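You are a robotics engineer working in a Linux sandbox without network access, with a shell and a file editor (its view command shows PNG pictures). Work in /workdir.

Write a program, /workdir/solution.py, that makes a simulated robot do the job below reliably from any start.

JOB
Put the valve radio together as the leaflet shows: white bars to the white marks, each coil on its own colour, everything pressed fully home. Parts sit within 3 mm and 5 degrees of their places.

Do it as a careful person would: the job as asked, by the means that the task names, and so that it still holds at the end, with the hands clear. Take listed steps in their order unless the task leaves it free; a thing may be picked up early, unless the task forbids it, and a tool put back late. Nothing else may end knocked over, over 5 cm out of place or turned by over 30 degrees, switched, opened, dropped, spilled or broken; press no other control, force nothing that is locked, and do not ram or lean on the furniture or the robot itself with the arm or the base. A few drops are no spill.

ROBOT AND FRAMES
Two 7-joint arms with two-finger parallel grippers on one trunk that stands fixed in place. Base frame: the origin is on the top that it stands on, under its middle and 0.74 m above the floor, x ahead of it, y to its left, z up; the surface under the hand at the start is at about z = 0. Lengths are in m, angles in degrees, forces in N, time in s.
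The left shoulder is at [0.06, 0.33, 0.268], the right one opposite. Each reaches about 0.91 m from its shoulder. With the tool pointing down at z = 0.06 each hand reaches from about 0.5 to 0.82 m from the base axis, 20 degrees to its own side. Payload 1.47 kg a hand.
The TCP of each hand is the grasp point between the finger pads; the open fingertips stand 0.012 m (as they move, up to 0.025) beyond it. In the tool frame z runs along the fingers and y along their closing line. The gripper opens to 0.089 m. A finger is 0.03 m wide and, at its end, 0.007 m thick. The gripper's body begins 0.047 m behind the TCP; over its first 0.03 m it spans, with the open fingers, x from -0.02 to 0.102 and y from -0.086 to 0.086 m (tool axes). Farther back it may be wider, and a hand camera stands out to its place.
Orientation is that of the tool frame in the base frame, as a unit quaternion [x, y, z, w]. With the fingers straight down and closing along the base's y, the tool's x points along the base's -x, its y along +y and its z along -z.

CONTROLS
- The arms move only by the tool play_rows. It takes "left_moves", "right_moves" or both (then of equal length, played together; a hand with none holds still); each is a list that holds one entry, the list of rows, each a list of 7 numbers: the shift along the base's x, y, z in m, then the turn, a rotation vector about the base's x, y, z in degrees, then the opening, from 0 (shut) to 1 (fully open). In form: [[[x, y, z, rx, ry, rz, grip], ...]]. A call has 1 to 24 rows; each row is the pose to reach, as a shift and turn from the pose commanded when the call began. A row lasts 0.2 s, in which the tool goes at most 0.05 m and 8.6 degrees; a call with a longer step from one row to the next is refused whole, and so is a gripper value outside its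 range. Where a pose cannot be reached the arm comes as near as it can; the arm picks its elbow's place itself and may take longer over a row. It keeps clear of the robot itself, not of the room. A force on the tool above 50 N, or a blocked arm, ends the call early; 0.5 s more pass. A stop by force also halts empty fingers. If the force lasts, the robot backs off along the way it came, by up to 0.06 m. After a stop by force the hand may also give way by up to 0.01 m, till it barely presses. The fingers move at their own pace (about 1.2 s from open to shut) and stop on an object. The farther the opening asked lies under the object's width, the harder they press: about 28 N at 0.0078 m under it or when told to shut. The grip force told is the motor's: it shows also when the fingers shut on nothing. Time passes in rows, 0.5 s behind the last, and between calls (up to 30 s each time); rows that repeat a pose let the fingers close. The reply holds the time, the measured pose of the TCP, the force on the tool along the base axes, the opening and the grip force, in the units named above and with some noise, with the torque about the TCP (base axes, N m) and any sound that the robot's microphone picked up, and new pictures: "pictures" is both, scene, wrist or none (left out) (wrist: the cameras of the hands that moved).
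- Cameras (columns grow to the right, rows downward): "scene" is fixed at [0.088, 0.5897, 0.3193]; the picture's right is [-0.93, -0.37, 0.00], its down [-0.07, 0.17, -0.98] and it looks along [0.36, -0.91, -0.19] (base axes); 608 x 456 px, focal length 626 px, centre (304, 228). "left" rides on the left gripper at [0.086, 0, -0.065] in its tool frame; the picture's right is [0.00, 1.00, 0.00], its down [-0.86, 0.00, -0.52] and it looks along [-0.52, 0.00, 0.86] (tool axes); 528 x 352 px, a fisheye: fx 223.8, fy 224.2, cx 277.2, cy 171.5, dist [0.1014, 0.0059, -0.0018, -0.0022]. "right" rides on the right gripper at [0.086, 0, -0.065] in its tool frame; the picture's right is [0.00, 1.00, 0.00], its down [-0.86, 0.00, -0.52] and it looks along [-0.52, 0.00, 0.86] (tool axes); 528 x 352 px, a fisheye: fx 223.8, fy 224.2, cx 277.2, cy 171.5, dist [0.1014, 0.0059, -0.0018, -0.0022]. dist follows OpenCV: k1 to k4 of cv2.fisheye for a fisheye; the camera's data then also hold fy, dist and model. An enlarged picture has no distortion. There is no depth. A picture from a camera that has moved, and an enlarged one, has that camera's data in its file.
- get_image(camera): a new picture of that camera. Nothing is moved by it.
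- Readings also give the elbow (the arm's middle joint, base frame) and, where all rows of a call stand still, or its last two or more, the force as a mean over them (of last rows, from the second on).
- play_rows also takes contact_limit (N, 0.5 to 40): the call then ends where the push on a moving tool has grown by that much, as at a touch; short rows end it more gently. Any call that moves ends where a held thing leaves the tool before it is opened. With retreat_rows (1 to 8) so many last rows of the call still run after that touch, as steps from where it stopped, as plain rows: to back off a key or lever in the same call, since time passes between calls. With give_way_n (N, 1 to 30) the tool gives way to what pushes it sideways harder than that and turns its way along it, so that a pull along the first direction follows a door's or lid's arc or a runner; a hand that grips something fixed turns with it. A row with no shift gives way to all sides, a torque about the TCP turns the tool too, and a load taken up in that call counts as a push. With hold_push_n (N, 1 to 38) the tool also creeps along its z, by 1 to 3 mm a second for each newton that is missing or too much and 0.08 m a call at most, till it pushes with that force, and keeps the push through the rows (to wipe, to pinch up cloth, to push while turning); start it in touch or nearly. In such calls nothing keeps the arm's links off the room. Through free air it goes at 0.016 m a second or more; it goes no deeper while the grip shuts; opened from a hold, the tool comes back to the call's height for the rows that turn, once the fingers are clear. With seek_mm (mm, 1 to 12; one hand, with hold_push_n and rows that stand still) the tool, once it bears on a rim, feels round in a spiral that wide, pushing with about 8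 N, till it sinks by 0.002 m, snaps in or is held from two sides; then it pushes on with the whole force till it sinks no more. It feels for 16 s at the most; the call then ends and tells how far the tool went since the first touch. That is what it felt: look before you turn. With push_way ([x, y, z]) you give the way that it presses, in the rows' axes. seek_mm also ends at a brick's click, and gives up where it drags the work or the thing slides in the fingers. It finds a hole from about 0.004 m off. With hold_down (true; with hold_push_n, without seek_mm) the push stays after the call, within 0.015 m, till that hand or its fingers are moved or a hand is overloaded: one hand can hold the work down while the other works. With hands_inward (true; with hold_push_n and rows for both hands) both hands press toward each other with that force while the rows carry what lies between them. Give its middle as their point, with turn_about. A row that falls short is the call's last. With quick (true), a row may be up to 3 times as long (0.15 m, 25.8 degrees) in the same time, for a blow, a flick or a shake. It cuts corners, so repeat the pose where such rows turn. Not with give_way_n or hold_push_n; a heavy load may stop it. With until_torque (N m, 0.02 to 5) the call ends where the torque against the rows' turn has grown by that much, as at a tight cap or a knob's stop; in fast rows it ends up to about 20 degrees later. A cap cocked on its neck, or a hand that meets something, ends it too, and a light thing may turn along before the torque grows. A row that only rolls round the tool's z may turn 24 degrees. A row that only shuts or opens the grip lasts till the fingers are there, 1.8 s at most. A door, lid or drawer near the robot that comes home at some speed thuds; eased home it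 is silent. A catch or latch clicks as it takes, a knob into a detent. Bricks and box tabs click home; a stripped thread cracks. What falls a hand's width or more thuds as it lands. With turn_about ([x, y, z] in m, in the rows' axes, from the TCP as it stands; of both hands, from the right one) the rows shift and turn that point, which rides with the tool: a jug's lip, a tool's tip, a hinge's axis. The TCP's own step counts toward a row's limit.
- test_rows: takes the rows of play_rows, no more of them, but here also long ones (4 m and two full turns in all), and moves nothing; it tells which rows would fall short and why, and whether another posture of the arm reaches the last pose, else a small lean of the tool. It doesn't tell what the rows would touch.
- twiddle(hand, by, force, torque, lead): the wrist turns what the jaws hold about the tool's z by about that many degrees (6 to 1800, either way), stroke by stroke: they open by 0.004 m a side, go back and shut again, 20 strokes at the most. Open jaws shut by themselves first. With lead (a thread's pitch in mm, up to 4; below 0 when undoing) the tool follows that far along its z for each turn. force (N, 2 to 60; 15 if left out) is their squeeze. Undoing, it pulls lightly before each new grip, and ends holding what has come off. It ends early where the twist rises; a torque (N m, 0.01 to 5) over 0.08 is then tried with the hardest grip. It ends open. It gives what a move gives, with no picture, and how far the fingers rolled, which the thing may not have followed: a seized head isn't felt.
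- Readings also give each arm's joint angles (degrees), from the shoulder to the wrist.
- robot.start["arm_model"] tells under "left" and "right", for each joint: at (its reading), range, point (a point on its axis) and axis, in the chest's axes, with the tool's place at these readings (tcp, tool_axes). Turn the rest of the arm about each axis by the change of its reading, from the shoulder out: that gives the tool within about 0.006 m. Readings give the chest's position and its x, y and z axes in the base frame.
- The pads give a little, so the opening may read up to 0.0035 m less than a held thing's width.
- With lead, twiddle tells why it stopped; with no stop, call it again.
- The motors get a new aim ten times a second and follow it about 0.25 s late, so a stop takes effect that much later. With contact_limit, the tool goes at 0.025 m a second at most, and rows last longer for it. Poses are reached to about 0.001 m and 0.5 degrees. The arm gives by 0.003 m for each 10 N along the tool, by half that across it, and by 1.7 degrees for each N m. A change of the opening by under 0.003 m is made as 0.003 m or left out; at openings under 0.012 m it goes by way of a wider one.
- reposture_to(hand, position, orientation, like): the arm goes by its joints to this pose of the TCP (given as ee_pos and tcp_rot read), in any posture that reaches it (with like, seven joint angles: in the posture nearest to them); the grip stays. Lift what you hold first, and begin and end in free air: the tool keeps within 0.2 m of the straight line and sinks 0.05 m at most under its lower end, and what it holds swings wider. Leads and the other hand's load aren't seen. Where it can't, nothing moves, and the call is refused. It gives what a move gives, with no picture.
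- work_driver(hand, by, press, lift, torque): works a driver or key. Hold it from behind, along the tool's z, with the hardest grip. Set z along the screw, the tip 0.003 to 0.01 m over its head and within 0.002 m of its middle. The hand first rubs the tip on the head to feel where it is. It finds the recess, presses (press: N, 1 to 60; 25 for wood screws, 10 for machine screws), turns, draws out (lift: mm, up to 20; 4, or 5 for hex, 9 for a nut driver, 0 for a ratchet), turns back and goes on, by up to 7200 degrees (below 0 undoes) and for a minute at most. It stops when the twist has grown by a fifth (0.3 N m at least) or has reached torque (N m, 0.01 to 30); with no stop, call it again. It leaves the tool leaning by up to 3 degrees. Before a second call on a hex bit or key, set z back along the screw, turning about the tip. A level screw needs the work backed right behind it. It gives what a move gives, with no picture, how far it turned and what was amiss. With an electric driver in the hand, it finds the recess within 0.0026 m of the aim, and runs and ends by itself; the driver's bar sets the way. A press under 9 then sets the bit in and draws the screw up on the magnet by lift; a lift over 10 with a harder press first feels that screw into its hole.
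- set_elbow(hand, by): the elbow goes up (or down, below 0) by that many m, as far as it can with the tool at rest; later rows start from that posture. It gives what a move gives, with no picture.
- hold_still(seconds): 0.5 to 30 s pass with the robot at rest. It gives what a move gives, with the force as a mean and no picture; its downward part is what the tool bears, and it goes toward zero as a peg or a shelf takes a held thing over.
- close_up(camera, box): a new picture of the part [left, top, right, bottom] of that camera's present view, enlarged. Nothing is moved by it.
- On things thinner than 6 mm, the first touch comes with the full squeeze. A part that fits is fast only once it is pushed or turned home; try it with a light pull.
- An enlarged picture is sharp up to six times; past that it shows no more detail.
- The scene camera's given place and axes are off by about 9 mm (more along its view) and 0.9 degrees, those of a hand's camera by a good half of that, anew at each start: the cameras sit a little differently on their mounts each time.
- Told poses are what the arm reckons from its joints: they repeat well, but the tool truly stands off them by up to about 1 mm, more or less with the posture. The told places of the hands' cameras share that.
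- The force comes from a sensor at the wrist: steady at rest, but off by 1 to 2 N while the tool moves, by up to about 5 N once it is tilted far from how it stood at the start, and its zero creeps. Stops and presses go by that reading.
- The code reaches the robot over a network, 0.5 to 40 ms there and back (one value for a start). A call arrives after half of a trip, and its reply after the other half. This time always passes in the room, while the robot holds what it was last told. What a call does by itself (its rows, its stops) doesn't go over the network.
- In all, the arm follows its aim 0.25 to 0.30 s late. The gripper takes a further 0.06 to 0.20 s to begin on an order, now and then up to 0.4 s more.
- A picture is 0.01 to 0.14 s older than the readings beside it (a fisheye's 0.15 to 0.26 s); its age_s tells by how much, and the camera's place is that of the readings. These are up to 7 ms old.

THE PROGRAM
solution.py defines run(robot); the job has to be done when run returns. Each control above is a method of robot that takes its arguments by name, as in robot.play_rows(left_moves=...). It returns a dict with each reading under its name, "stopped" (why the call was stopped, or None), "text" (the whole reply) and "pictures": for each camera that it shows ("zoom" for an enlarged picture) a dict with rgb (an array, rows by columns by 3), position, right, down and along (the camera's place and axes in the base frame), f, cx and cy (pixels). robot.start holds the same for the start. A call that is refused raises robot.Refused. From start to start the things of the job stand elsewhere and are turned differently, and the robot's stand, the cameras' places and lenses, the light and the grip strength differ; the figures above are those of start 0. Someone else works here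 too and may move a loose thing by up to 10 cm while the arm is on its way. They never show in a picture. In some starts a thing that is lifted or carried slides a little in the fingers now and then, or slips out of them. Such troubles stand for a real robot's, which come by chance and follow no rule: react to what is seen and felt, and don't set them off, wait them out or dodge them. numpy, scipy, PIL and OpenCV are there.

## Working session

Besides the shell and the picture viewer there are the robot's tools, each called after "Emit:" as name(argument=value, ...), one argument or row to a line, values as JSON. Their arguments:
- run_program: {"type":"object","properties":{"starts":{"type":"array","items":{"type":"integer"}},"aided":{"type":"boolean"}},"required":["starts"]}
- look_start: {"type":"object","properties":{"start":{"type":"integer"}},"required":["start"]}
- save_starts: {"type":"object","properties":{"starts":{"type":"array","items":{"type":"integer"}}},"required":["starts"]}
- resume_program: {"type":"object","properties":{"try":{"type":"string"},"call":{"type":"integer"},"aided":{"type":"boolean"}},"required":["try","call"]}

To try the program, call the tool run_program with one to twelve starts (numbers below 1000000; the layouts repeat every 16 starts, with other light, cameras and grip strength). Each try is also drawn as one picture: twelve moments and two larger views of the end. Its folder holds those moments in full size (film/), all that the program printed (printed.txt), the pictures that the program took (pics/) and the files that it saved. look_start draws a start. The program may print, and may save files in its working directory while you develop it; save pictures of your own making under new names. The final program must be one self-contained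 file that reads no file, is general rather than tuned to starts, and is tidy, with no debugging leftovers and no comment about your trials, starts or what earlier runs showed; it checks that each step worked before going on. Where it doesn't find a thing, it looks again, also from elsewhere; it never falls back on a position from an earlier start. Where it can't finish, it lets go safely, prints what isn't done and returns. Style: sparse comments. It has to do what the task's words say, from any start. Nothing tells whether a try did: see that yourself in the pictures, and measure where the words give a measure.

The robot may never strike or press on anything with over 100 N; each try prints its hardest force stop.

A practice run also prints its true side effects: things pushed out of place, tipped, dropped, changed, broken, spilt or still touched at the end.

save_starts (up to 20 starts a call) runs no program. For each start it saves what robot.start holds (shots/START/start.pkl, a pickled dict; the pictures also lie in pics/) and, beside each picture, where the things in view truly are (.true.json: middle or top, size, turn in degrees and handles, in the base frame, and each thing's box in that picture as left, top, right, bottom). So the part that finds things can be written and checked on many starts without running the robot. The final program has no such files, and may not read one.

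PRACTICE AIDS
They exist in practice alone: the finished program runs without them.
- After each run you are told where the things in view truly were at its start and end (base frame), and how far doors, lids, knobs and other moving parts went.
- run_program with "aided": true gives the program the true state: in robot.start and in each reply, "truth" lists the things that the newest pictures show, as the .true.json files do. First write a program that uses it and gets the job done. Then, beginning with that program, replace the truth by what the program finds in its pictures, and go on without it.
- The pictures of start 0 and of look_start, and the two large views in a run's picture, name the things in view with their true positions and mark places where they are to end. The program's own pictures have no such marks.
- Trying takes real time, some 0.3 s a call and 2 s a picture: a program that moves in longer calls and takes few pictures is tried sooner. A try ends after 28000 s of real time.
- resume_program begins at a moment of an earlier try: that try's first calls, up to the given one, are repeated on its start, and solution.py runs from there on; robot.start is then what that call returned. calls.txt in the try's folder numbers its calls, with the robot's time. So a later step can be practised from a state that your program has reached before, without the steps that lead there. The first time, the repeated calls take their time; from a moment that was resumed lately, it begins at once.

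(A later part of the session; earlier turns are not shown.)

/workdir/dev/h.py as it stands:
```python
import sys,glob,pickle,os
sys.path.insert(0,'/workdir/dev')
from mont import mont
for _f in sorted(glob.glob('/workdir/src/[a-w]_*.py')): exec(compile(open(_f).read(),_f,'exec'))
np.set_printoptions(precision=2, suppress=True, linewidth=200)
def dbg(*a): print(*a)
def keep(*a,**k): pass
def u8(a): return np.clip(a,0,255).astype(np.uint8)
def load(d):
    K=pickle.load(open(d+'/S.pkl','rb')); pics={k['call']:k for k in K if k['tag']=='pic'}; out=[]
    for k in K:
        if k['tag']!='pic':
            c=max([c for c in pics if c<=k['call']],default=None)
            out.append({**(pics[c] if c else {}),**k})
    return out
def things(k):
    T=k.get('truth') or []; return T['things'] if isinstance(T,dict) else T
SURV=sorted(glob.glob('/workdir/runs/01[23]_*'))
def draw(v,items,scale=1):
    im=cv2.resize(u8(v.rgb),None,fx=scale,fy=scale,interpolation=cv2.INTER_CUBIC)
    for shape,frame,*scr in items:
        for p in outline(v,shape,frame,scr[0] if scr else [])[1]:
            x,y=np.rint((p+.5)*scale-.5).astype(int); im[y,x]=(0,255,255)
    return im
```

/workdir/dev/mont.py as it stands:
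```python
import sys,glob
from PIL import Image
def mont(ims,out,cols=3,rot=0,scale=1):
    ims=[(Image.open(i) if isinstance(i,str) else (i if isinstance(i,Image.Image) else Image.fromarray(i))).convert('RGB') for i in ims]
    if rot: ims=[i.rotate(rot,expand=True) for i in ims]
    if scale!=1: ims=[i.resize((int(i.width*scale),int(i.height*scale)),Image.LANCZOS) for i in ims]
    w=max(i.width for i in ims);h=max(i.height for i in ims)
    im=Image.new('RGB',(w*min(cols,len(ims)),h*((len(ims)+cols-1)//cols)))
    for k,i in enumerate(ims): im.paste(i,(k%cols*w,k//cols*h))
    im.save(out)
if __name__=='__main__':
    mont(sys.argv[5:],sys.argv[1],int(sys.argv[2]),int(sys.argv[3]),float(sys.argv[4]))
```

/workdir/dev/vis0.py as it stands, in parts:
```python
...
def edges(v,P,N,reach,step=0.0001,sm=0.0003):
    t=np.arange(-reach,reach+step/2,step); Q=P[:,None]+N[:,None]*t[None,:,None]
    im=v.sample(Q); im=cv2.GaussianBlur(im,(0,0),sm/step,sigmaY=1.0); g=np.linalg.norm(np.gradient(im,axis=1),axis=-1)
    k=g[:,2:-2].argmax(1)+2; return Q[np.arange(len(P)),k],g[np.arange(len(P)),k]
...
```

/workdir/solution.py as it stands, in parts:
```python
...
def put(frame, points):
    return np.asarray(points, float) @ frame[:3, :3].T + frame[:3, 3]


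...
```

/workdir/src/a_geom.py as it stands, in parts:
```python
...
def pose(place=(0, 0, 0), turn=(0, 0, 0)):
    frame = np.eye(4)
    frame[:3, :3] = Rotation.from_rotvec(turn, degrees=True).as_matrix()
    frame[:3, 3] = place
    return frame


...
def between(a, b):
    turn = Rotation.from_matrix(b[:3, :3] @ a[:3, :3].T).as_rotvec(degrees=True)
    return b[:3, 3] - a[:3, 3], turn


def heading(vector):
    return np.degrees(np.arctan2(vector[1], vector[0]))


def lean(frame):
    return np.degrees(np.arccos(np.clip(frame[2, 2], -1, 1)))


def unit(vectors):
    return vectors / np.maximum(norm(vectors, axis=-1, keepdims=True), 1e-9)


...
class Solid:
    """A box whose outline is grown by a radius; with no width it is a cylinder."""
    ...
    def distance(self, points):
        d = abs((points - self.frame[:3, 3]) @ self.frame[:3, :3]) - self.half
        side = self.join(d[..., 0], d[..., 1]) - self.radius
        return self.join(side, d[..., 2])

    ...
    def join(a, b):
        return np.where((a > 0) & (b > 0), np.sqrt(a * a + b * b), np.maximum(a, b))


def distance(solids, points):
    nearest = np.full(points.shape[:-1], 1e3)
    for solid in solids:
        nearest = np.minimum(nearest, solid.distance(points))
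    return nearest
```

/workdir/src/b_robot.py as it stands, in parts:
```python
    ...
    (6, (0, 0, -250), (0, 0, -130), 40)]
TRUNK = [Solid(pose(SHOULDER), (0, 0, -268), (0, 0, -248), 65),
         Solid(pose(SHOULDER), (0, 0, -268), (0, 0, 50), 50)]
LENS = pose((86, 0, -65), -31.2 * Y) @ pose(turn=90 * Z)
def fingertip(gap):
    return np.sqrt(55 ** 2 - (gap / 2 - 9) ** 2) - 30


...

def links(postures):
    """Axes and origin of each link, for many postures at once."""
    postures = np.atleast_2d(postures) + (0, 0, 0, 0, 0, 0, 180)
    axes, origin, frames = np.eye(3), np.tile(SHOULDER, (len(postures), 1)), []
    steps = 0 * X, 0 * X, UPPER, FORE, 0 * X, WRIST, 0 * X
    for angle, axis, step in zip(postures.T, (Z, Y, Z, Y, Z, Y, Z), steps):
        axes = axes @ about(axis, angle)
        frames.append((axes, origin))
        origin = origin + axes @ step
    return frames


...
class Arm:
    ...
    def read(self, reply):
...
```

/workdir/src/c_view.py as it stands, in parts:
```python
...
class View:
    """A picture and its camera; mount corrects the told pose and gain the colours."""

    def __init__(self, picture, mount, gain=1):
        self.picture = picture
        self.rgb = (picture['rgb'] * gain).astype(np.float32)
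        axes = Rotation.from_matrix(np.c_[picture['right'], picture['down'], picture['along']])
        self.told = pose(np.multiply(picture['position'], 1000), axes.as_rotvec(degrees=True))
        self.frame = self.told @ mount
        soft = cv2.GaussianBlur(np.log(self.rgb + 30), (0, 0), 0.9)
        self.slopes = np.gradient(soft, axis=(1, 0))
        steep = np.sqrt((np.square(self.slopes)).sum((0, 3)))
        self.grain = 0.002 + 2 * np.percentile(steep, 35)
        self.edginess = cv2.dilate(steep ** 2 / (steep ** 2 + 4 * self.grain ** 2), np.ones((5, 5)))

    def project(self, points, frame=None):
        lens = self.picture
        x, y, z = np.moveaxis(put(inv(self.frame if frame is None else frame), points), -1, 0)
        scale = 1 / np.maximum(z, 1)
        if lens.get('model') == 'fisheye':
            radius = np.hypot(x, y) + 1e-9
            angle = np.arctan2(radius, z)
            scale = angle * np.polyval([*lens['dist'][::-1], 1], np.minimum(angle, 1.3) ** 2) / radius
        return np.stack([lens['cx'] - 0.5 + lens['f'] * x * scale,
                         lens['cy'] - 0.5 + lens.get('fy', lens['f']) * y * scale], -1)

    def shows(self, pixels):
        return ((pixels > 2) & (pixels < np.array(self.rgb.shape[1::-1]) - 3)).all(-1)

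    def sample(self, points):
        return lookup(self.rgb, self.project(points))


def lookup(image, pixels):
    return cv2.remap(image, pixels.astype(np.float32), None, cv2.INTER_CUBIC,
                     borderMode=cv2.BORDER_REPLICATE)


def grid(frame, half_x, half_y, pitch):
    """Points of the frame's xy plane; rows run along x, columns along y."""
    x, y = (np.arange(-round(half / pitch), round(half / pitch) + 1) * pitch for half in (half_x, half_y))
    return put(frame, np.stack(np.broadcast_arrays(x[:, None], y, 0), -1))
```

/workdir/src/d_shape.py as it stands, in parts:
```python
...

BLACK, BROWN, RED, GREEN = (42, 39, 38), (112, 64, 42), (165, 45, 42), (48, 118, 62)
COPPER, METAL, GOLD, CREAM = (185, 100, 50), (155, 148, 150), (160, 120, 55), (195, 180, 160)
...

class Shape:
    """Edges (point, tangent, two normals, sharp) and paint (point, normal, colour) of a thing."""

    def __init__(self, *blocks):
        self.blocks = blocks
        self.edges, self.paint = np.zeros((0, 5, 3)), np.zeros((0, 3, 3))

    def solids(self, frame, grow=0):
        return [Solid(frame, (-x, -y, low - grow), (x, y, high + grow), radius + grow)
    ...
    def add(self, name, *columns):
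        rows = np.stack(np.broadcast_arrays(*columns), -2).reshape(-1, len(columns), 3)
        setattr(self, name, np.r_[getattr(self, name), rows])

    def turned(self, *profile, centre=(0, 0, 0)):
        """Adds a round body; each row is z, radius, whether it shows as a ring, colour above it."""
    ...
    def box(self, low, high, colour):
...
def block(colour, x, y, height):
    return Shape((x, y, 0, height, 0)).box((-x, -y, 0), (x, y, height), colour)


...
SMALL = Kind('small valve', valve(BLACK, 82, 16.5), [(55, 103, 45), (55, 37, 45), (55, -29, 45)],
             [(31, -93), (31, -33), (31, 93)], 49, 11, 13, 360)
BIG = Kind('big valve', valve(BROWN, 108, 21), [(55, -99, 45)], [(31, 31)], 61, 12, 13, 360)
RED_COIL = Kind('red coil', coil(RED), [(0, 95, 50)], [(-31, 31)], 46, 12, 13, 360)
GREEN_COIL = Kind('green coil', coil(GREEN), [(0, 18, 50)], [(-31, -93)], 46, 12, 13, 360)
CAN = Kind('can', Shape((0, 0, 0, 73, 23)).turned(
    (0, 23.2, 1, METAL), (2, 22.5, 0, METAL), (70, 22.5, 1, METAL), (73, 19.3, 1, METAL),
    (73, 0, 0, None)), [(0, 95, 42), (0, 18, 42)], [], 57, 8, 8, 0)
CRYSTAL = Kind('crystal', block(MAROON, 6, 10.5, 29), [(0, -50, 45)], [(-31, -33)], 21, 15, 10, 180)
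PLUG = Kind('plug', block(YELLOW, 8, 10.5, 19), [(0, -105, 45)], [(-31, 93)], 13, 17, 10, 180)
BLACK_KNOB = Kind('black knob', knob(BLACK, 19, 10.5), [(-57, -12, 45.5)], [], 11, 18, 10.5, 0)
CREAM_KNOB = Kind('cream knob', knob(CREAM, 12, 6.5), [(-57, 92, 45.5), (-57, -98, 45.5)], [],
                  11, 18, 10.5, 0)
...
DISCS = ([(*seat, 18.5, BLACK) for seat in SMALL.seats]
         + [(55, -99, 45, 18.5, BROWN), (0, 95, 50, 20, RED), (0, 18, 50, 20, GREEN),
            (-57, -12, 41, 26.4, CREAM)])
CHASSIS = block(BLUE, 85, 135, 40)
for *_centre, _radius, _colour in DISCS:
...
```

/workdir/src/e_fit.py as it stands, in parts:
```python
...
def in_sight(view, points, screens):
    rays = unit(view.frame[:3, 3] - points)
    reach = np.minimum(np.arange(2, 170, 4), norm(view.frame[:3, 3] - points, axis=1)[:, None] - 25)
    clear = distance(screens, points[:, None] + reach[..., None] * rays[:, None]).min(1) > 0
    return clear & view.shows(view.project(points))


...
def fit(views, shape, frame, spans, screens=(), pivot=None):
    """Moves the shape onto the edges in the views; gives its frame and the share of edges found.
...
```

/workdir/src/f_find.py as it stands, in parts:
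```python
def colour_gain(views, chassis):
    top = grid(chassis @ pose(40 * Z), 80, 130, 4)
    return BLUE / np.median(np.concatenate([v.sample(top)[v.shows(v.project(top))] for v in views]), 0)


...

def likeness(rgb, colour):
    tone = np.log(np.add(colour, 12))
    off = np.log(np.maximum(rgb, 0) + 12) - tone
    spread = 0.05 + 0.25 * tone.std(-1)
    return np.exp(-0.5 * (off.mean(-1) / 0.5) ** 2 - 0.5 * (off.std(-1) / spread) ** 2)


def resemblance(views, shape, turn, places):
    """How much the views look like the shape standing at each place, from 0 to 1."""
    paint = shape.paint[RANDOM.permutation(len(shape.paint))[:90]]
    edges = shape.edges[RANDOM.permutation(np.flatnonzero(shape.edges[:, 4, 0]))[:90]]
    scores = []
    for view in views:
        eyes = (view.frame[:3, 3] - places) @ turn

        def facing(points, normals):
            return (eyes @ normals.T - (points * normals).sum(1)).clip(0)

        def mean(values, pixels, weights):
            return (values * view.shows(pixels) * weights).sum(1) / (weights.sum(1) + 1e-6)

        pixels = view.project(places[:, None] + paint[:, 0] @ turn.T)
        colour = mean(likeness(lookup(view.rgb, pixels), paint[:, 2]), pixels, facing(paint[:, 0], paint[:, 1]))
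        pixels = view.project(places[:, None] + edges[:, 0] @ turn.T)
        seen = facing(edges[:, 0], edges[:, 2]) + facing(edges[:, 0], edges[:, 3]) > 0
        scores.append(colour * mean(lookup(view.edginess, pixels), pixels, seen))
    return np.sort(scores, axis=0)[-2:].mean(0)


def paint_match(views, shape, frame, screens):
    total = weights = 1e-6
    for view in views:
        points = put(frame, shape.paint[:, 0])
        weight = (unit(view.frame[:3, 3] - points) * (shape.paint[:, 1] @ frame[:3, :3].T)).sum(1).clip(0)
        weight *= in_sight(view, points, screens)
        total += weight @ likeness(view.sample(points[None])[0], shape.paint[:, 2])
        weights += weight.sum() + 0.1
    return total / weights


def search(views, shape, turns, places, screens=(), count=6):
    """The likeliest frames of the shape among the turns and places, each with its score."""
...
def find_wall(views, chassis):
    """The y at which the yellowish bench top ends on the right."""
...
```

View /workdir/v/a.png

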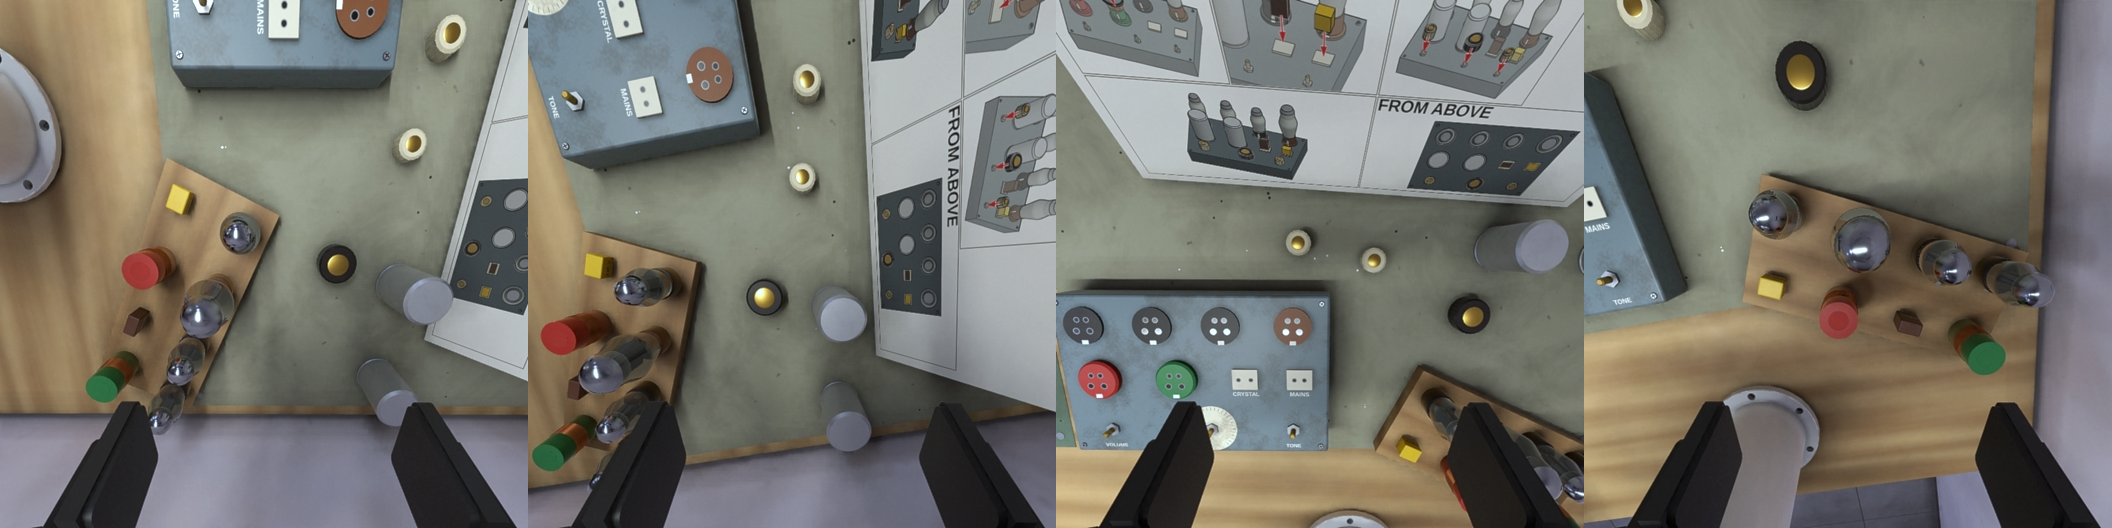

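```bash
cd /workdir; python - <<'E'
s=open('src/c_view.py').read()
a=s.index("        steep = "); b=s.index("    def project")
s=s[:a]+"""        gx, gy = self.slopes
        ways = np.dstack([(gx * gx - gy * gy).sum(-1), 2 * (gx * gy).sum(-1)])
        self.grain = 0.002 + 2 * np.percentile(norm(np.dstack(self.slopes), axis=-1), 35)
        ways /= norm(ways, axis=-1, keepdims=True) + 2 * self.grain ** 2
        self.ways = cv2.GaussianBlur(ways, (0, 0), 1.5)  # edge directions, at twice their angle

"""+s[b:]
open('src/c_view.py','w').write(s)
s=open('src/f_find.py').read()
s=s.replace("""        scores.append(colour * mean(lookup(view.edginess, pixels), pixels, seen))
""","""        ahead = view.project(places[:, None] + (edges[:, 0] + edges[:, 1]) @ turn.T)
        ways = (lookup(view.ways, pixels) @ (-1, 1j) * (unit(ahead - pixels) @ (1, 1j)) ** 2).real
        scores.append(colour * mean(ways, pixels, seen))
""").replace("[:90]","[:70]")
open('src/f_find.py','w').write(s)
E
cat > dev/t1.py <<'E'
exec(open('dev/h.py').read())
import time,collections
from multiprocessing import Pool
cv2.setNumThreads(1)
CAL=pickle.load(open('dev/cal.pkl','rb'))
def one(d):
    K=load(d); M,C=CAL[d]; C=C@pose(Y); t=time.time(); out=[];F={}
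    g=colour_gain([View(k['pic'],M) for k in K if k['tag']=='chassis'],C)
    V=[View(k['pic'],M,g) for k in K if k['tag']=='parts']; O=[View(K[0]['pic'],M,g)]+[View(k['pic'],M,g) for k in K if k['tag']=='wide'][2:3]
    wall=find_wall(O,C)
    T=[t for k in K for t in things(k)]
    R=search(O,LEAFLET,[pose(turn=a*Z)@pose(turn=-60*Y) for a in range(-12,13,2)],grid(pose(C[:3,3]+(200,-110,0)),80,170,5).reshape(-1,3),count=3)
    L=R[0][1]; L2,q=fit(O+V,LEAFLET,L,(5,5,0,0,3,2),pivot=pose(L[:3,3]))
    tl=[t for t in T if t['name']=='leaflet'][0]; TL=pose(np.multiply(tl['centre'],(1000,1000,0)),(tl['yaw']+90)*Z)
    out.append(f"{d[-7:]} leaf {[round(float(r[0]),2) for r in R]} {(inv(TL)@L)[:3,3]} {(inv(TL)@L2)[:3,3]} {lean(L2):.1f} {heading(L2[:,1])-180-tl['yaw']:.1f} {q:.2f}")
    solids=CHASSIS.solids(C)+[Solid(L,(0,-210,-200),(297,210,0))]+TRUNK
    P=grid(pose(C[:3,3]+(0,-200,0)),250,280,4).reshape(-1,3); P=P[P[:,1]>wall+10]
    for kind,z,turns in ((CAN,0,[pose()]),(BLACK_KNOB,0,[pose()]),(CREAM_KNOB,0,[pose()]),(PLUG,20,[pose(turn=a*Z) for a in range(0,180,30)])):
        R=search(V,kind.shape,turns,P[distance(solids,P+5*Z)>8]+z*Z,solids,count=4); n=len(kind.seats)
        out.append(kind.name+' '+'|'.join(f"{s:.2f} c{c:.2f} e{min(norm(np.multiply(t['centre'][:2],1000)-f[:2,3]) for t in T if kind.name in t['name']):.0f}" for s,f,c,q in R[:n+1]))
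        F[kind.name]=[r[1] for r in R[:n]]
        for f in F[kind.name]: solids+=kind.shape.solids(f)
    p=F['plug'][0][:3,3]-20*Z
    s,Rk,c,q=search(V,RACK,[pose(turn=a*Z)@pose((31,-93,0)) for a in range(0,360,2)],p[None],solids,count=1)[0]
    tr=[t for t in T if t['name']=='valve block'][0]
    out.append(f"rack {s:.2f} {Rk[:2,3]-np.multiply(tr['centre'][:2],1000)} {heading(Rk[:,0])-90-tr['yaw']:.1f}")
    F['rack']=Rk;F['g']=g;F['M']=M;F['C']=C;F['L']=L;F['wall']=wall
    return '  '.join(out),F
if __name__=='__main__':
    R=Pool(2).map(one,SURV)
    for o,F in R: print(o)
    pickle.dump({d:r[1] for d,r in zip(SURV,R)},open('dev/found.pkl','wb'))
E
time OMP_NUM_THREADS=1 python dev/t1.py
```

```text
start17 leaf [0.37, 0.21, 0.21] [-94.71  -2.16   0.35] [-94.85  -0.46   0.35] 61.9 -0.1 0.75  can 0.41 c0.35 e1|0.35 c0.28 e2|0.08 c0.10 e51  black knob 0.61 c0.52 e1|0.08 c0.20 e79  cream knob 0.48 c0.51 e1|0.45 c0.51 e1|0.06 c0.12 e148  plug 0.32 c0.37 e1|0.04 c0.06 e177  rack 0.22 [0.37 0.06] -0.1
start19 leaf [0.27, 0.25, 0.14] [-95.07  -3.55   0.32] [-95.2   -0.33   0.32] 61.8 -0.2 0.74  can 0.32 c0.23 e1|0.28 c0.25 e1|0.11 c0.12 e80  black knob 0.56 c0.45 e0|0.10 c0.15 e172  cream knob 0.48 c0.44 e1|0.45 c0.32 e1|0.08 c0.13 e338  plug 0.27 c0.25 e1|0.02 c0.04 e39  rack 0.18 [ 0.63 -1.01] -0.5
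start16 leaf [0.36, 0.36, 0.3] [-95.15   4.01   0.12] [-95.23   5.58   0.12] 59.0 0.1 0.81  can 0.35 c0.26 e1|0.34 c0.31 e0|0.06 c0.10 e201  black knob 0.50 c0.53 e0|0.10 c0.20 e67  cream knob 0.54 c0.47 e0|0.52 c0.45 e0|0.07 c0.11 e140  plug 0.36 c0.36 e1|0.06 c0.04 e20  rack 0.25 [-0.07 -0.3 ] -0.3
start20 leaf [0.29, 0.26, 0.13] [-95.41  -3.38  -0.15] [-95.8    0.11  -0.15] 61.7 -0.3 0.77  can 0.33 c0.27 e1|0.24 c0.16 e1|0.13 c0.12 e39  black knob 0.56 c0.61 e0|0.10 c0.21 e196  cream knob 0.52 c0.42 e1|0.45 c0.47 e1|0.06 c0.09 e167  plug 0.31 c0.26 e0|0.05 c0.06 e20  rack 0.19 [-0.52 -0.22] -0.2
start21 leaf [0.25, 0.23, 0.14] [-94.54  -2.75   0.55] [-94.49  -1.51   0.55] 61.8 -0.3 0.70  can 0.25 c0.28 e1|0.18 c0.24 e1|0.13 c0.13 e200  black knob 0.52 c0.46 e1|0.07 c0.18 e153  cream knob 0.38 c0.42 e1|0.30 c0.31 e1|0.07 c0.08 e101  plug 0.24 c0.27 e1|0.03 c0.04 e176  rack 0.16 [ 1.69 -0.15] 0.2
start22 leaf [0.33, 0.21, 0.18] [-94.56  -1.84  -0.07] [-94.71   0.05  -0.07] 62.0 -0.1 0.77  can 0.35 c0.26 e1|0.30 c0.23 e0|0.06 c0.09 e42  black knob 0.55 c0.46 e0|0.10 c0.17 e145  cream knob 0.50 c0.47 e0|0.45 c0.41 e1|0.06 c0.06 e60  plug 0.28 c0.25 e0|0.03 c0.04 e179  rack 0.17 [ 0.45 -0.55] -0.3
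start23 leaf [0.32, 0.27, 0.2] [-95.08  -4.04  -0.08] [-95.1   -5.24  -0.08] 58.7 0.5 0.80  can 0.38 c0.30 e1|0.34 c0.21 e1|0.05 c0.10 e159  black knob 0.57 c0.55 e1|0.09 c0.23 e56  cream knob 0.51 c0.50 e1|0.42 c0.26 e0|0.07 c0.14 e221  plug 0.35 c0.38 e1|0.05 c0.04 e20  rack 0.20 [0.68 0.26] 0.1
start24 leaf [0.34, 0.2, 0.18] [-94.65  -3.1    0.07] [-94.78  -1.82   0.07] 61.5 -0.1 0.79  can 0.37 c0.31 e2|0.33 c0.27 e2|0.08 c0.10 e73  black knob 0.59 c0.56 e2|0.08 c0.23 e61  cream knob 0.49 c0.48 e2|0.48 c0.44 e2|0.06 c0.14 e138  plug 0.30 c0.24 e1|0.05 c0.04 e20  rack 0.24 [ 0.2  -1.82] 0.2
start25 leaf [0.29, 0.15, 0.14] [-95.65  -2.99   0.2 ] [-95.72  -0.59   0.2 ] 61.9 0.2 0.83  can 0.27 c0.29 e0|0.27 c0.22 e1|0.08 c0.10 e43  black knob 0.58 c0.46 e1|0.08 c0.16 e144  cream knob 0.55 c0.48 e0|0.47 c0.46 e1|0.06 c0.16 e162  plug 0.30 c0.31 e1|0.06 c0.04 e178  rack 0.24 [-0.21  0.27] -0.3
start26 leaf [0.34, 0.34, 0.31] [-94.85  -2.91   0.09] [-94.96  -0.89   0.09] 61.7 -0.1 0.73  can 0.33 c0.28 e0|0.25 c0.17 e2|0.12 c0.10 e194  black knob 0.59 c0.46 e0|0.09 c0.18 e113  cream knob 0.50 c0.38 e0|0.47 c0.47 e1|0.08 c0.14 e152  plug 0.30 c0.31 e1|0.03 c0.04 e98  rack 0.21 [ 0.14 -0.17] -0.1
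start27 leaf [0.29, 0.24, 0.16] [-97.41   0.41   0.5 ] [-97.05   0.18   0.5 ] 61.0 0.1 0.74  can 0.31 c0.24 e1|0.31 c0.30 e1|0.11 c0.12 e97  black knob 0.58 c0.50 e2|0.08 c0.08 e250  cream knob 0.41 c0.44 e1|0.39 c0.39 e1|0.06 c0.10 e246  plug 0.35 c0.34 e2|0.06 c0.05 e177  rack 0.19 [-0.14  1.84] 0.5
start29 leaf [0.31, 0.31, 0.15] [-95.14  -2.31  -0.03] [-95.17  -1.11  -0.03] 62.6 0.4 0.81  can 0.24 c0.26 e0|0.22 c0.16 e1|0.10 c0.10 e141  black knob 0.49 c0.49 e0|0.08 c0.13 e109  cream knob 0.40 c0.44 e1|0.39 c0.32 e0|0.06 c0.13 e285  plug 0.28 c0.32 e1|0.08 c0.04 e15  rack 0.15 [ 0.01 -0.79] -0.2
start30 leaf [0.29, 0.27, 0.22] [-97.61   5.9   -0.13] [-94.57   0.51  -0.13] 61.5 -0.4 0.70  can 0.32 c0.33 e1|0.25 c0.34 e1|0.11 c0.11 e151  black knob 0.60 c0.55 e1|0.07 c0.13 e63  cream knob 0.47 c0.51 e1|0.41 c0.47 e1|0.06 c0.10 e345  plug 0.42 c0.31 e1|0.03 c0.05 e173  rack 0.18 [1.33 0.69] 0.1
start31 leaf [0.29, 0.26, 0.14] [-95.04  -2.34   0.16] [-95.11   0.01   0.16] 61.9 0.3 0.75  can 0.40 c0.29 e0|0.35 c0.28 e0|0.12 c0.18 e112  black knob 0.48 c0.50 e0|0.08 c0.16 e145  cream knob 0.50 c0.41 e0|0.42 c0.39 e0|0.06 c0.13 e249  plug 0.30 c0.28 e1|0.07 c0.04 e17  rack 0.19 [ 0.11 -0.51] -0.0
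real	3m12.279s
user	5m19.494s
sys	0m12.933s
```

```bash
cd /workdir; cat > dev/t2.py <<'E'
exec(open('dev/h.py').read())
import collections
FO=pickle.load(open('dev/found.pkl','rb')); A=collections.defaultdict(list)
for d in SURV:
    K=load(d); F=FO[d]; V=[View(k['pic'],F['M'],F['g']) for k in K if k['tag']=='parts']
    items=[(k,f) for k in KINDS for f in F.get(k.name,[]) if not k.slots]+[(k,F['rack']@pose((*s,20))) for k in KINDS for s in k.slots]
    o=[]
    for k,f in items:
        scr=sum((kk.shape.solids(ff) for kk,ff in items if ff is not f),[])
        f2,q=fit(V,k.shape,f,(4,4,0,0,0,5*(k.period==180)),scr)
        if k.slots: o.append(f"{k.name[:3]} {(inv(f)@f2)[:2,3].round(1)} q{q:.2f}")
        for v in V:
            P=put(f2,k.shape.paint[:,0]); w=(unit(v.frame[:3,3]-P)*(k.shape.paint[:,1]@f2[:3,:3].T)).sum(1)>.3; w&=in_sight(v,P,scr); c=v.sample(P[None])[0]
            for p,cc in zip(k.shape.paint[w],c[w]): A[(k.name,tuple(p[2].astype(int).tolist()),'top' if p[1,2]>.8 else 'side')].append(cc)
    if d in SURV[:5]: print(d[-7:],*o)
    for nm,sh,f in (('rack',RACK,F['rack']),('leaf',LEAFLET,F['L'])):
        for v in V:
            p=sh.paint[sh.paint[:,1,2]>.8]; P=put(f,p[:,0]); A[(nm,0,'top')]+=list(v.sample(P[None])[0][v.shows(v.project(P))])
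for k,c in A.items():
    l=np.log(np.clip(c,0,999)+12); m=np.median(l,0); print(k,np.median(c,0).round(),'L',np.percentile((l-m).mean(1),[10,90]),'chr',np.percentile((l-m).std(1),[50,90]))
E
python dev/t2.py
```

```text
start17 sma [-0.2 -0.5] q0.52 sma [-0.4 -0.2] q0.55 sma [-0.4 -0.2] q0.56 big [-0.3 -0.1] q0.61 red [-0. -0.] q0.60 gre [-0.2  0.4] q0.57 cry [ 0.4 -0.2] q0.59 plu [0.3 0.3] q0.66
start19 sma [-0.   0.1] q0.57 sma [-0.1  0.1] q0.59 sma [-0.4  0.6] q0.66 big [-0.  0.] q0.62 red [0.  0.1] q0.82 gre [-0.2  0.2] q0.63 cry [-0.1  0.2] q0.67 plu [-0.2  0.1] q0.76
start16 sma [ 0.2 -0.7] q0.64 sma [-0.  0.] q0.67 sma [-0.2  0.1] q0.63 big [0.3 0.4] q0.62 red [-0.2 -0.1] q0.74 gre [-0.1  0.1] q0.70 cry [-0.2 -0.3] q0.63 plu [-0.1  0.2] q0.70
start20 sma [-0.1 -0.1] q0.52 sma [ 0.  -0.1] q0.58 sma [-0.1 -0. ] q0.60 big [ 0.3 -0. ] q0.64 red [0.1 0. ] q0.67 gre [-0.2  0. ] q0.80 cry [ 0.2 -0.1] q0.55 plu [ 0.  -0.1] q0.73
start21 sma [-1.5 -0.7] q0.45 sma [-1.  -0.1] q0.55 sma [-0.8  0.2] q0.55 big [-1.  0.] q0.44 red [-0.9 -0. ] q0.60 gre [-1.4 -0.2] q0.49 cry [-0.9 -0. ] q0.61 plu [-0.1  0.4] q0.65
('can', (155, 148, 150), 'side') [87. 89. 86.] L [-0.17  0.21] chr [0.01 0.04]
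('can', (155, 148, 150), 'top') [141. 143. 159.] L [-0.23  0.24] chr [0.01 0.02]
('black knob', (42, 39, 38), 'side') [33. 31. 28.] L [-0.23  0.29] chr [0.03 0.06]
('black knob', (42, 39, 38), 'top') [44. 40. 37.] L [-0.22  0.41] chr [0.06 0.18]
('black knob', (160, 120, 55), 'top') [137. 109.  53.] L [-0.26  0.65] chr [0.04 0.14]
('cream knob', (195, 180, 160), 'side') [150. 146. 129.] L [-0.51  0.3 ] chr [0.02 0.03]
('cream knob', (195, 180, 160), 'top') [211. 208. 184.] L [-0.24  0.12] chr [0.01 0.02]
('cream knob', (160, 120, 55), 'top') [145. 119.  58.] L [-0.33  0.7 ] chr [0.05 0.19]
('small valve', (42, 39, 38), 'side') [36. 27. 17.] L [-0.38  0.34] chr [0.05 0.13]
('big valve', (112, 64, 42), 'side') [47. 31. 19.] L [-0.27  0.27] chr [0.07 0.23]
('red coil', (165, 45, 42), 'top') [163.  57.  54.] L [-0.69  0.22] chr [0.03 0.41]
('red coil', (165, 45, 42), 'side') [68. 34. 25.] L [-0.31  0.32] chr [0.16 0.32]
('red coil', (185, 100, 50), 'side') [63. 34. 20.] L [-0.26  0.27] chr [0.13 0.35]
('green coil', (48, 118, 62), 'side') [42. 50. 30.] L [-0.28  0.32] chr [0.15 0.22]
('green coil', (185, 100, 50), 'side') [74. 41. 22.] L [-0.29  0.43] chr [0.09 0.38]
('green coil', (48, 118, 62), 'top') [ 43. 102.  63.] L [-0.52  0.13] chr [0.02 0.3 ]
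('crystal', (88, 54, 44), 'side') [39. 30. 20.] L [-0.33  0.32] chr [0.11 0.2 ]
('crystal', (88, 54, 44), 'top') [83. 58. 49.] L [-0.52  0.17] chr [0.03 0.12]
('plug', (180, 145, 40), 'top') [218. 192.  77.] L [-0.29  0.16] chr [0.07 0.15]
('plug', (180, 145, 40), 'side') [77. 55. 12.] L [-0.25  0.36] chr [0.1  0.31]
('rack', 0, 'top') [93. 76. 60.] L [-0.67  0.42] chr [0.06 0.22]
('leaf', 0, 'top') [179. 181. 182.] L [-0.94  0.14] chr [0.01 0.05]
```

```bash
cd /workdir; python - <<'E'
s=open('src/d_shape.py').read()
a=s.index("BLACK, BROWN"); b=s.index("class Shape")
s=s[:a]+"""BLACK, BROWN, RED, GREEN = (44, 41, 40), (110, 64, 44), (165, 55, 52), (45, 108, 63)
COPPER, METAL, GOLD, CREAM = (160, 85, 42), (141, 143, 155), (150, 120, 58), (205, 200, 180)
MAROON, YELLOW, WOOD, BLUE = (83, 58, 49), (215, 188, 65), (135, 100, 64), (102, 115, 124)
PAPER = (200, 201, 202)


"""+s[b:]
a=s.index("CHASSIS = block")
s=s[:a]+'''

def chassis_shape():
    shape = block(BLUE, 85, 135, 40)
    for *top, radius, colour in DISCS:
        chamfer = 2 * (top[2] > 45)
        shape.turned((40 - top[2], radius, 1, None), (-chamfer - 0.1, radius, 0, None),
                     (0, radius - chamfer, 1, colour), (0, 12, 0, None), centre=top)
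    for top in CRYSTAL.seats + PLUG.seats:
        shape.box(np.add(top, (-11, -13, -5)), np.add(top, (11, 13, 0)), CREAM)
    for foot in BLACK_KNOB.seats + CREAM_KNOB.seats:
        shape.turned((0, 3, 0, GOLD), (9, 3, 0, GOLD), (10.5, 2, 1, GOLD), (10.5, 0, 0, None), centre=foot)
    return shape


CHASSIS = chassis_shape()


'''
open('src/d_shape.py','w').write(s)
s=open('src/f_find.py').read()
a=s.index("def likeness"); b=s.index("def resemblance")
s=s[:a]+'''def likeness(rgb, paint, turn):
    """How well colours match the paint; faces that do not look up are darker and less true."""
    up = (paint[:, 1] @ turn[2, :3]).clip(0)
    tone = np.log(paint[:, 2] * (0.55 + 0.45 * up[:, None]) + 12)
    off = np.log(np.maximum(rgb, 0) + 12) - tone
    spread = 0.12 - 0.07 * up + 0.25 * tone.std(-1)
    return np.exp(-0.5 * (off.mean(-1) / 0.5) ** 2 - 0.5 * (off.std(-1) / spread) ** 2)


'''+s[b:]
s=s.replace("likeness(lookup(view.rgb, pixels), paint[:, 2])","likeness(lookup(view.rgb, pixels), paint, turn)").replace("[0], shape.paint[:, 2])","[0], shape.paint, frame)")
open('src/f_find.py','w').write(s)
s=open('src/c_view.py').read()
s=s.replace("mount, gain=1):\n        self.picture = picture\n","mount, gain=1, screens=()):\n        self.picture, self.screens = picture, list(screens)\n")
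open('src/c_view.py','w').write(s)
s=open('src/e_fit.py').read()
s=s.replace("clear = distance(screens, points","clear = distance([*screens, *view.screens], points")
s=s.replace("""    reach = np.minimum(np.arange(2, 170, 4), norm(view.frame[:3, 3] - points, axis=1)[:, None] - 25)
""","""    reach = 2 + np.linspace(0, 1, 48) * (norm(view.frame[:3, 3] - points, axis=1)[:, None] - 50)
""")
open('src/e_fit.py','w').write(s)
s=open('src/b_robot.py').read()
s=s.replace("(0, 0, -248), 65)","(0, 0, -215), 78)").replace("(0, 0, 50), 50)]","(0, 0, 50), 65)]")
s=s.replace("def links(",'''def fingers(tool, gap):
    tip, y = fingertip(gap), gap / 2
    return [Solid(tool @ pose(turn=side * Z), low, high) for side in (0, 180) for low, high in (
        ((-17, y + 0.3, tip - 42), (17, y + 8, tip + 1)), ((-10, y, tip - 46), (10, y + 13, tip - 6)),
        ((-14, y + 2, -60), (14, y + 32, tip - 42)))]


def links(''')
open('src/b_robot.py','w').write(s)
E
cat > dev/t3.py <<'E'
exec(open('dev/h.py').read())
Xm=pickle.load(open('dev/ba.pkl','rb'))[0]; M=pose(Xm[:3]*1000,np.degrees(Xm[3:]))
S=pickle.load(open('runs/008_start0/S.pkl','rb')); ims=[]
KK=dict(v1=(SMALL,60),v2=(SMALL,60),v3=(SMALL,60),big=(BIG,73),red=(RED_COIL,60),green=(GREEN_COIL,60),can=(CAN,75),xtal=(CRYSTAL,41),plug=(PLUG,33),ck=(CREAM_KNOB,31),bk=(BLACK_KNOB,31))
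for z in S:
    k,h=KK[z['tag'].split()[0]]; r=z['read']; T=pose(np.multiply(r['right_ee_pos'],1000),Rotation.from_quat(r['right_tcp_rot']).as_rotvec(degrees=True))
    v=View(z,M,1,fingers(T,r['right_width']*1000)); f=T@pose(h*Z,180*Y); o=[]
    for e in ([0]*6,[2,0,-3,0,0,0],[0,0,4,0,-4,0],[-2,0,2,0,6,0]):
        f2,q=fit([v],k.shape,T@pose(e[:3],e[3:])@inv(T)@f,(3,.7,4,.5,6,0),pivot=T@pose(12*Z)); d=inv(f)@f2
        o.append(f"{d[:3,3].round(1)} {between(pose(),d)[1][:2].round(1)} q{q:.2f}")
    print(z['tag'],*o,sep=' | ')
    if 'over' in z['tag'] and z['tag'][:2] not in('v2','v3','gr'): ims.append(draw(v,[(k.shape,f2)]))
mont(ims,'v/a.png',4,180)
E
python dev/t3.py
```

```text
v1 held | [ 0.8 -0.4  0.5] [-0.2 -1.2] q0.63 | [ 0.5 -0.4  1.2] [-0.3 -1.7] q0.66 | [ 0.7 -0.4  0.8] [-0.3 -1.4] q0.62 | [ 0.8 -0.4  0.3] [-0.2 -1. ] q0.63
v1 over | [ 1.2 -0.4  0. ] [-0.3 -1. ] q0.67 | [ 0.9 -0.4  1. ] [-0.4 -1.7] q0.68 | [ 1.3 -0.4 -0.2] [-0.2 -0.8] q0.67 | [ 1.3 -0.4 -0.2] [-0.2 -0.8] q0.67
v2 held | [1.5 0.1 1.1] [-0.  -1.3] q0.07 | [-2.1 -0.1  2.3] [ 0.  -0.7] q0.06 | [ 3.  -0.1 -4.8] [-0.  -4.1] q0.06 | [-5.7 -0.1 -2.6] [0.  7.3] q0.06
v2 over | [0.5 0.2 0. ] [-0.  -1.2] q0.64 | [0.2 0.2 0.7] [ 0.1 -1.7] q0.69 | [ 0.7  0.3 -0.4] [ 0.2 -0.9] q0.67 | [ 0.6  0.3 -0.4] [ 0.2 -1. ] q0.68
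v3 held | [0.8 0.  1. ] [-0.  -1.6] q0.65 | [ 0.8 -0.   1.1] [-0.  -1.7] q0.65 | [0.9 0.  0.9] [-0.  -1.5] q0.65 | [0.9 0.  0.9] [-0.  -1.5] q0.64
v3 over | [ 0.6 -0.1  1. ] [-0.  -1.6] q0.62 | [ 0.6 -0.1  1.2] [-0.1 -1.7] q0.60 | [ 0.9 -0.1  0.4] [ 0.  -1.2] q0.62 | [ 0.7 -0.1  0.7] [-0.  -1.4] q0.60
big held | [ 0.9 -0.5  0.3] [-0.3 -1.1] q0.64 | [ 0.9 -0.5  0.4] [-0.3 -1.2] q0.65 | [ 2.  -0.5 -1.8] [-0.3 -1.6] q0.54 | [ 1.  -0.5  0.2] [-0.3 -1.1] q0.64
big over | [ 1.  -0.1  0.4] [-0.2 -1.3] q0.68 | [ 0.9 -0.1  0.5] [-0.2 -1.4] q0.69 | [ 2.2 -0.1 -1.9] [-0.2 -1.8] q0.62 | [ 0.9 -0.1  0.4] [-0.2 -1.3] q0.66
red held | [ 0.6 -0.1 -0.8] [0.2 0.2] q0.70 | [ 0.5 -0.1 -0.7] [0.2 0.2] q0.69 | [ 0.8 -0.1 -0.8] [0.2 0.1] q0.69 | [ 0.6 -0.1 -0.8] [0.2 0.3] q0.70
red over | [ 1.3  0.2 -1. ] [ 0.3 -0. ] q0.70 | [ 1.2  0.2 -0.9] [ 0.3 -0.1] q0.69 | [ 1.4  0.2 -1. ] [ 0.3 -0. ] q0.69 | [ 1.3  0.2 -1. ] [0.3 0. ] q0.69
green held | [ 0.2  0.  -0.6] [0.1 0.9] q0.61 | [ 0.3  0.  -0.3] [0.  0.1] q0.60 | [ 1.4 -0.1 -0.9] [ 0.  -0.3] q0.58 | [ 0.4  0.  -0.4] [0.  0.2] q0.62
green over | [ 1.4  0.2 -0.9] [ 0.1 -0.3] q0.64 | [ 1.2  0.1 -0.7] [ 0.1 -0.2] q0.68 | [ 1.4  0.2 -0.9] [ 0.1 -0.3] q0.64 | [ 1.4  0.2 -0.9] [ 0.1 -0.2] q0.64
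can held | [ 3.6 -0.  -2.3] [-0.  -0.2] q0.66 | [ 3.6 -0.  -2.3] [ 0.1 -0.2] q0.64 | [ 3.6 -0.  -2.4] [ 0.1 -0.2] q0.63 | [ 3.6 -0.  -2.4] [ 0.1 -0.2] q0.64
can over | [ 3.4  0.1 -2.6] [ 0.1 -0.2] q0.60 | [ 3.3  0.2 -2.4] [ 0.3 -0.4] q0.64 | [ 3.5  0.1 -2.6] [ 0.1 -0.2] q0.60 | [ 3.5  0.1 -2.6] [ 0.1 -0.2] q0.60
xtal held | [ 3.8 -0.1 -4.3] [-0.  -0.6] q0.84 | [ 2.8  0.  -2.8] [-0.3 -2.7] q0.75 | [ 3.8 -0.1 -4.3] [-0.  -0.6] q0.84 | [ 3.9 -0.1 -4.4] [-0.  -0.3] q0.84
xtal over | [ 3.7  0.1 -3.9] [-0.  1.] q0.85 | [ 3.8  0.1 -4. ] [0.1 1.1] q0.85 | [ 4.2  0.1 -4.2] [-0.1 -1.9] q0.80 | [ 3.9  0.  -4.2] [0.1 1.3] q0.87
plug held | [ 4.9 -0.2 -5. ] [ 0.  -3.2] q0.82 | [ 4.8 -0.2 -4.9] [ 0.  -3.3] q0.81 | [ 5.  -0.2 -5.1] [ 0.  -3.3] q0.81 | [ 4.9 -0.2 -5.1] [ 0.  -3.1] q0.82
plug over | [ 1.4  0.1 -1.2] [-0.1 -0.4] q0.71 | [ 1.1  0.1 -0.9] [-0.1 -0.5] q0.70 | [ 5.3 -0.4 -5.2] [-0.  -6.5] q0.71 | [ 3.8 -0.4 -4.7] [0.  2.2] q0.78
ck held | [-1.3  0.   0.6] [0.2 0.2] q0.63 | [-1.4  0.   0.7] [0.2 0.3] q0.63 | [ 0.5 -0.1 -0.6] [ 0.  -1.3] q0.62 | [-1.3  0.   0.6] [0.1 0.3] q0.63
ck over | [-1.7  0.   1.4] [0.1 0.6] q0.82 | [-1.8  0.   1.4] [0.1 0.7] q0.82 | [-1.6  0.   1.3] [0.1 0.6] q0.82 | [-1.7  0.   1.3] [0.1 0.7] q0.82
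bk held | [-0.1  0.1  0.7] [0.  0.6] q0.82 | [-0.2  0.1  0.7] [0.  0.6] q0.82 | [-0.1  0.1  0.6] [0.  0.5] q0.82 | [-0.1  0.1  0.7] [0.  0.6] q0.82
bk over | [-0.1 -0.   0.4] [0.  0.3] q0.82 | [-0.2 -0.   0.5] [0.  0.4] q0.82 | [ 0.  -0.   0.3] [0.  0.2] q0.82 | [-0.1 -0.   0.4] [0.  0.4] q0.82
```

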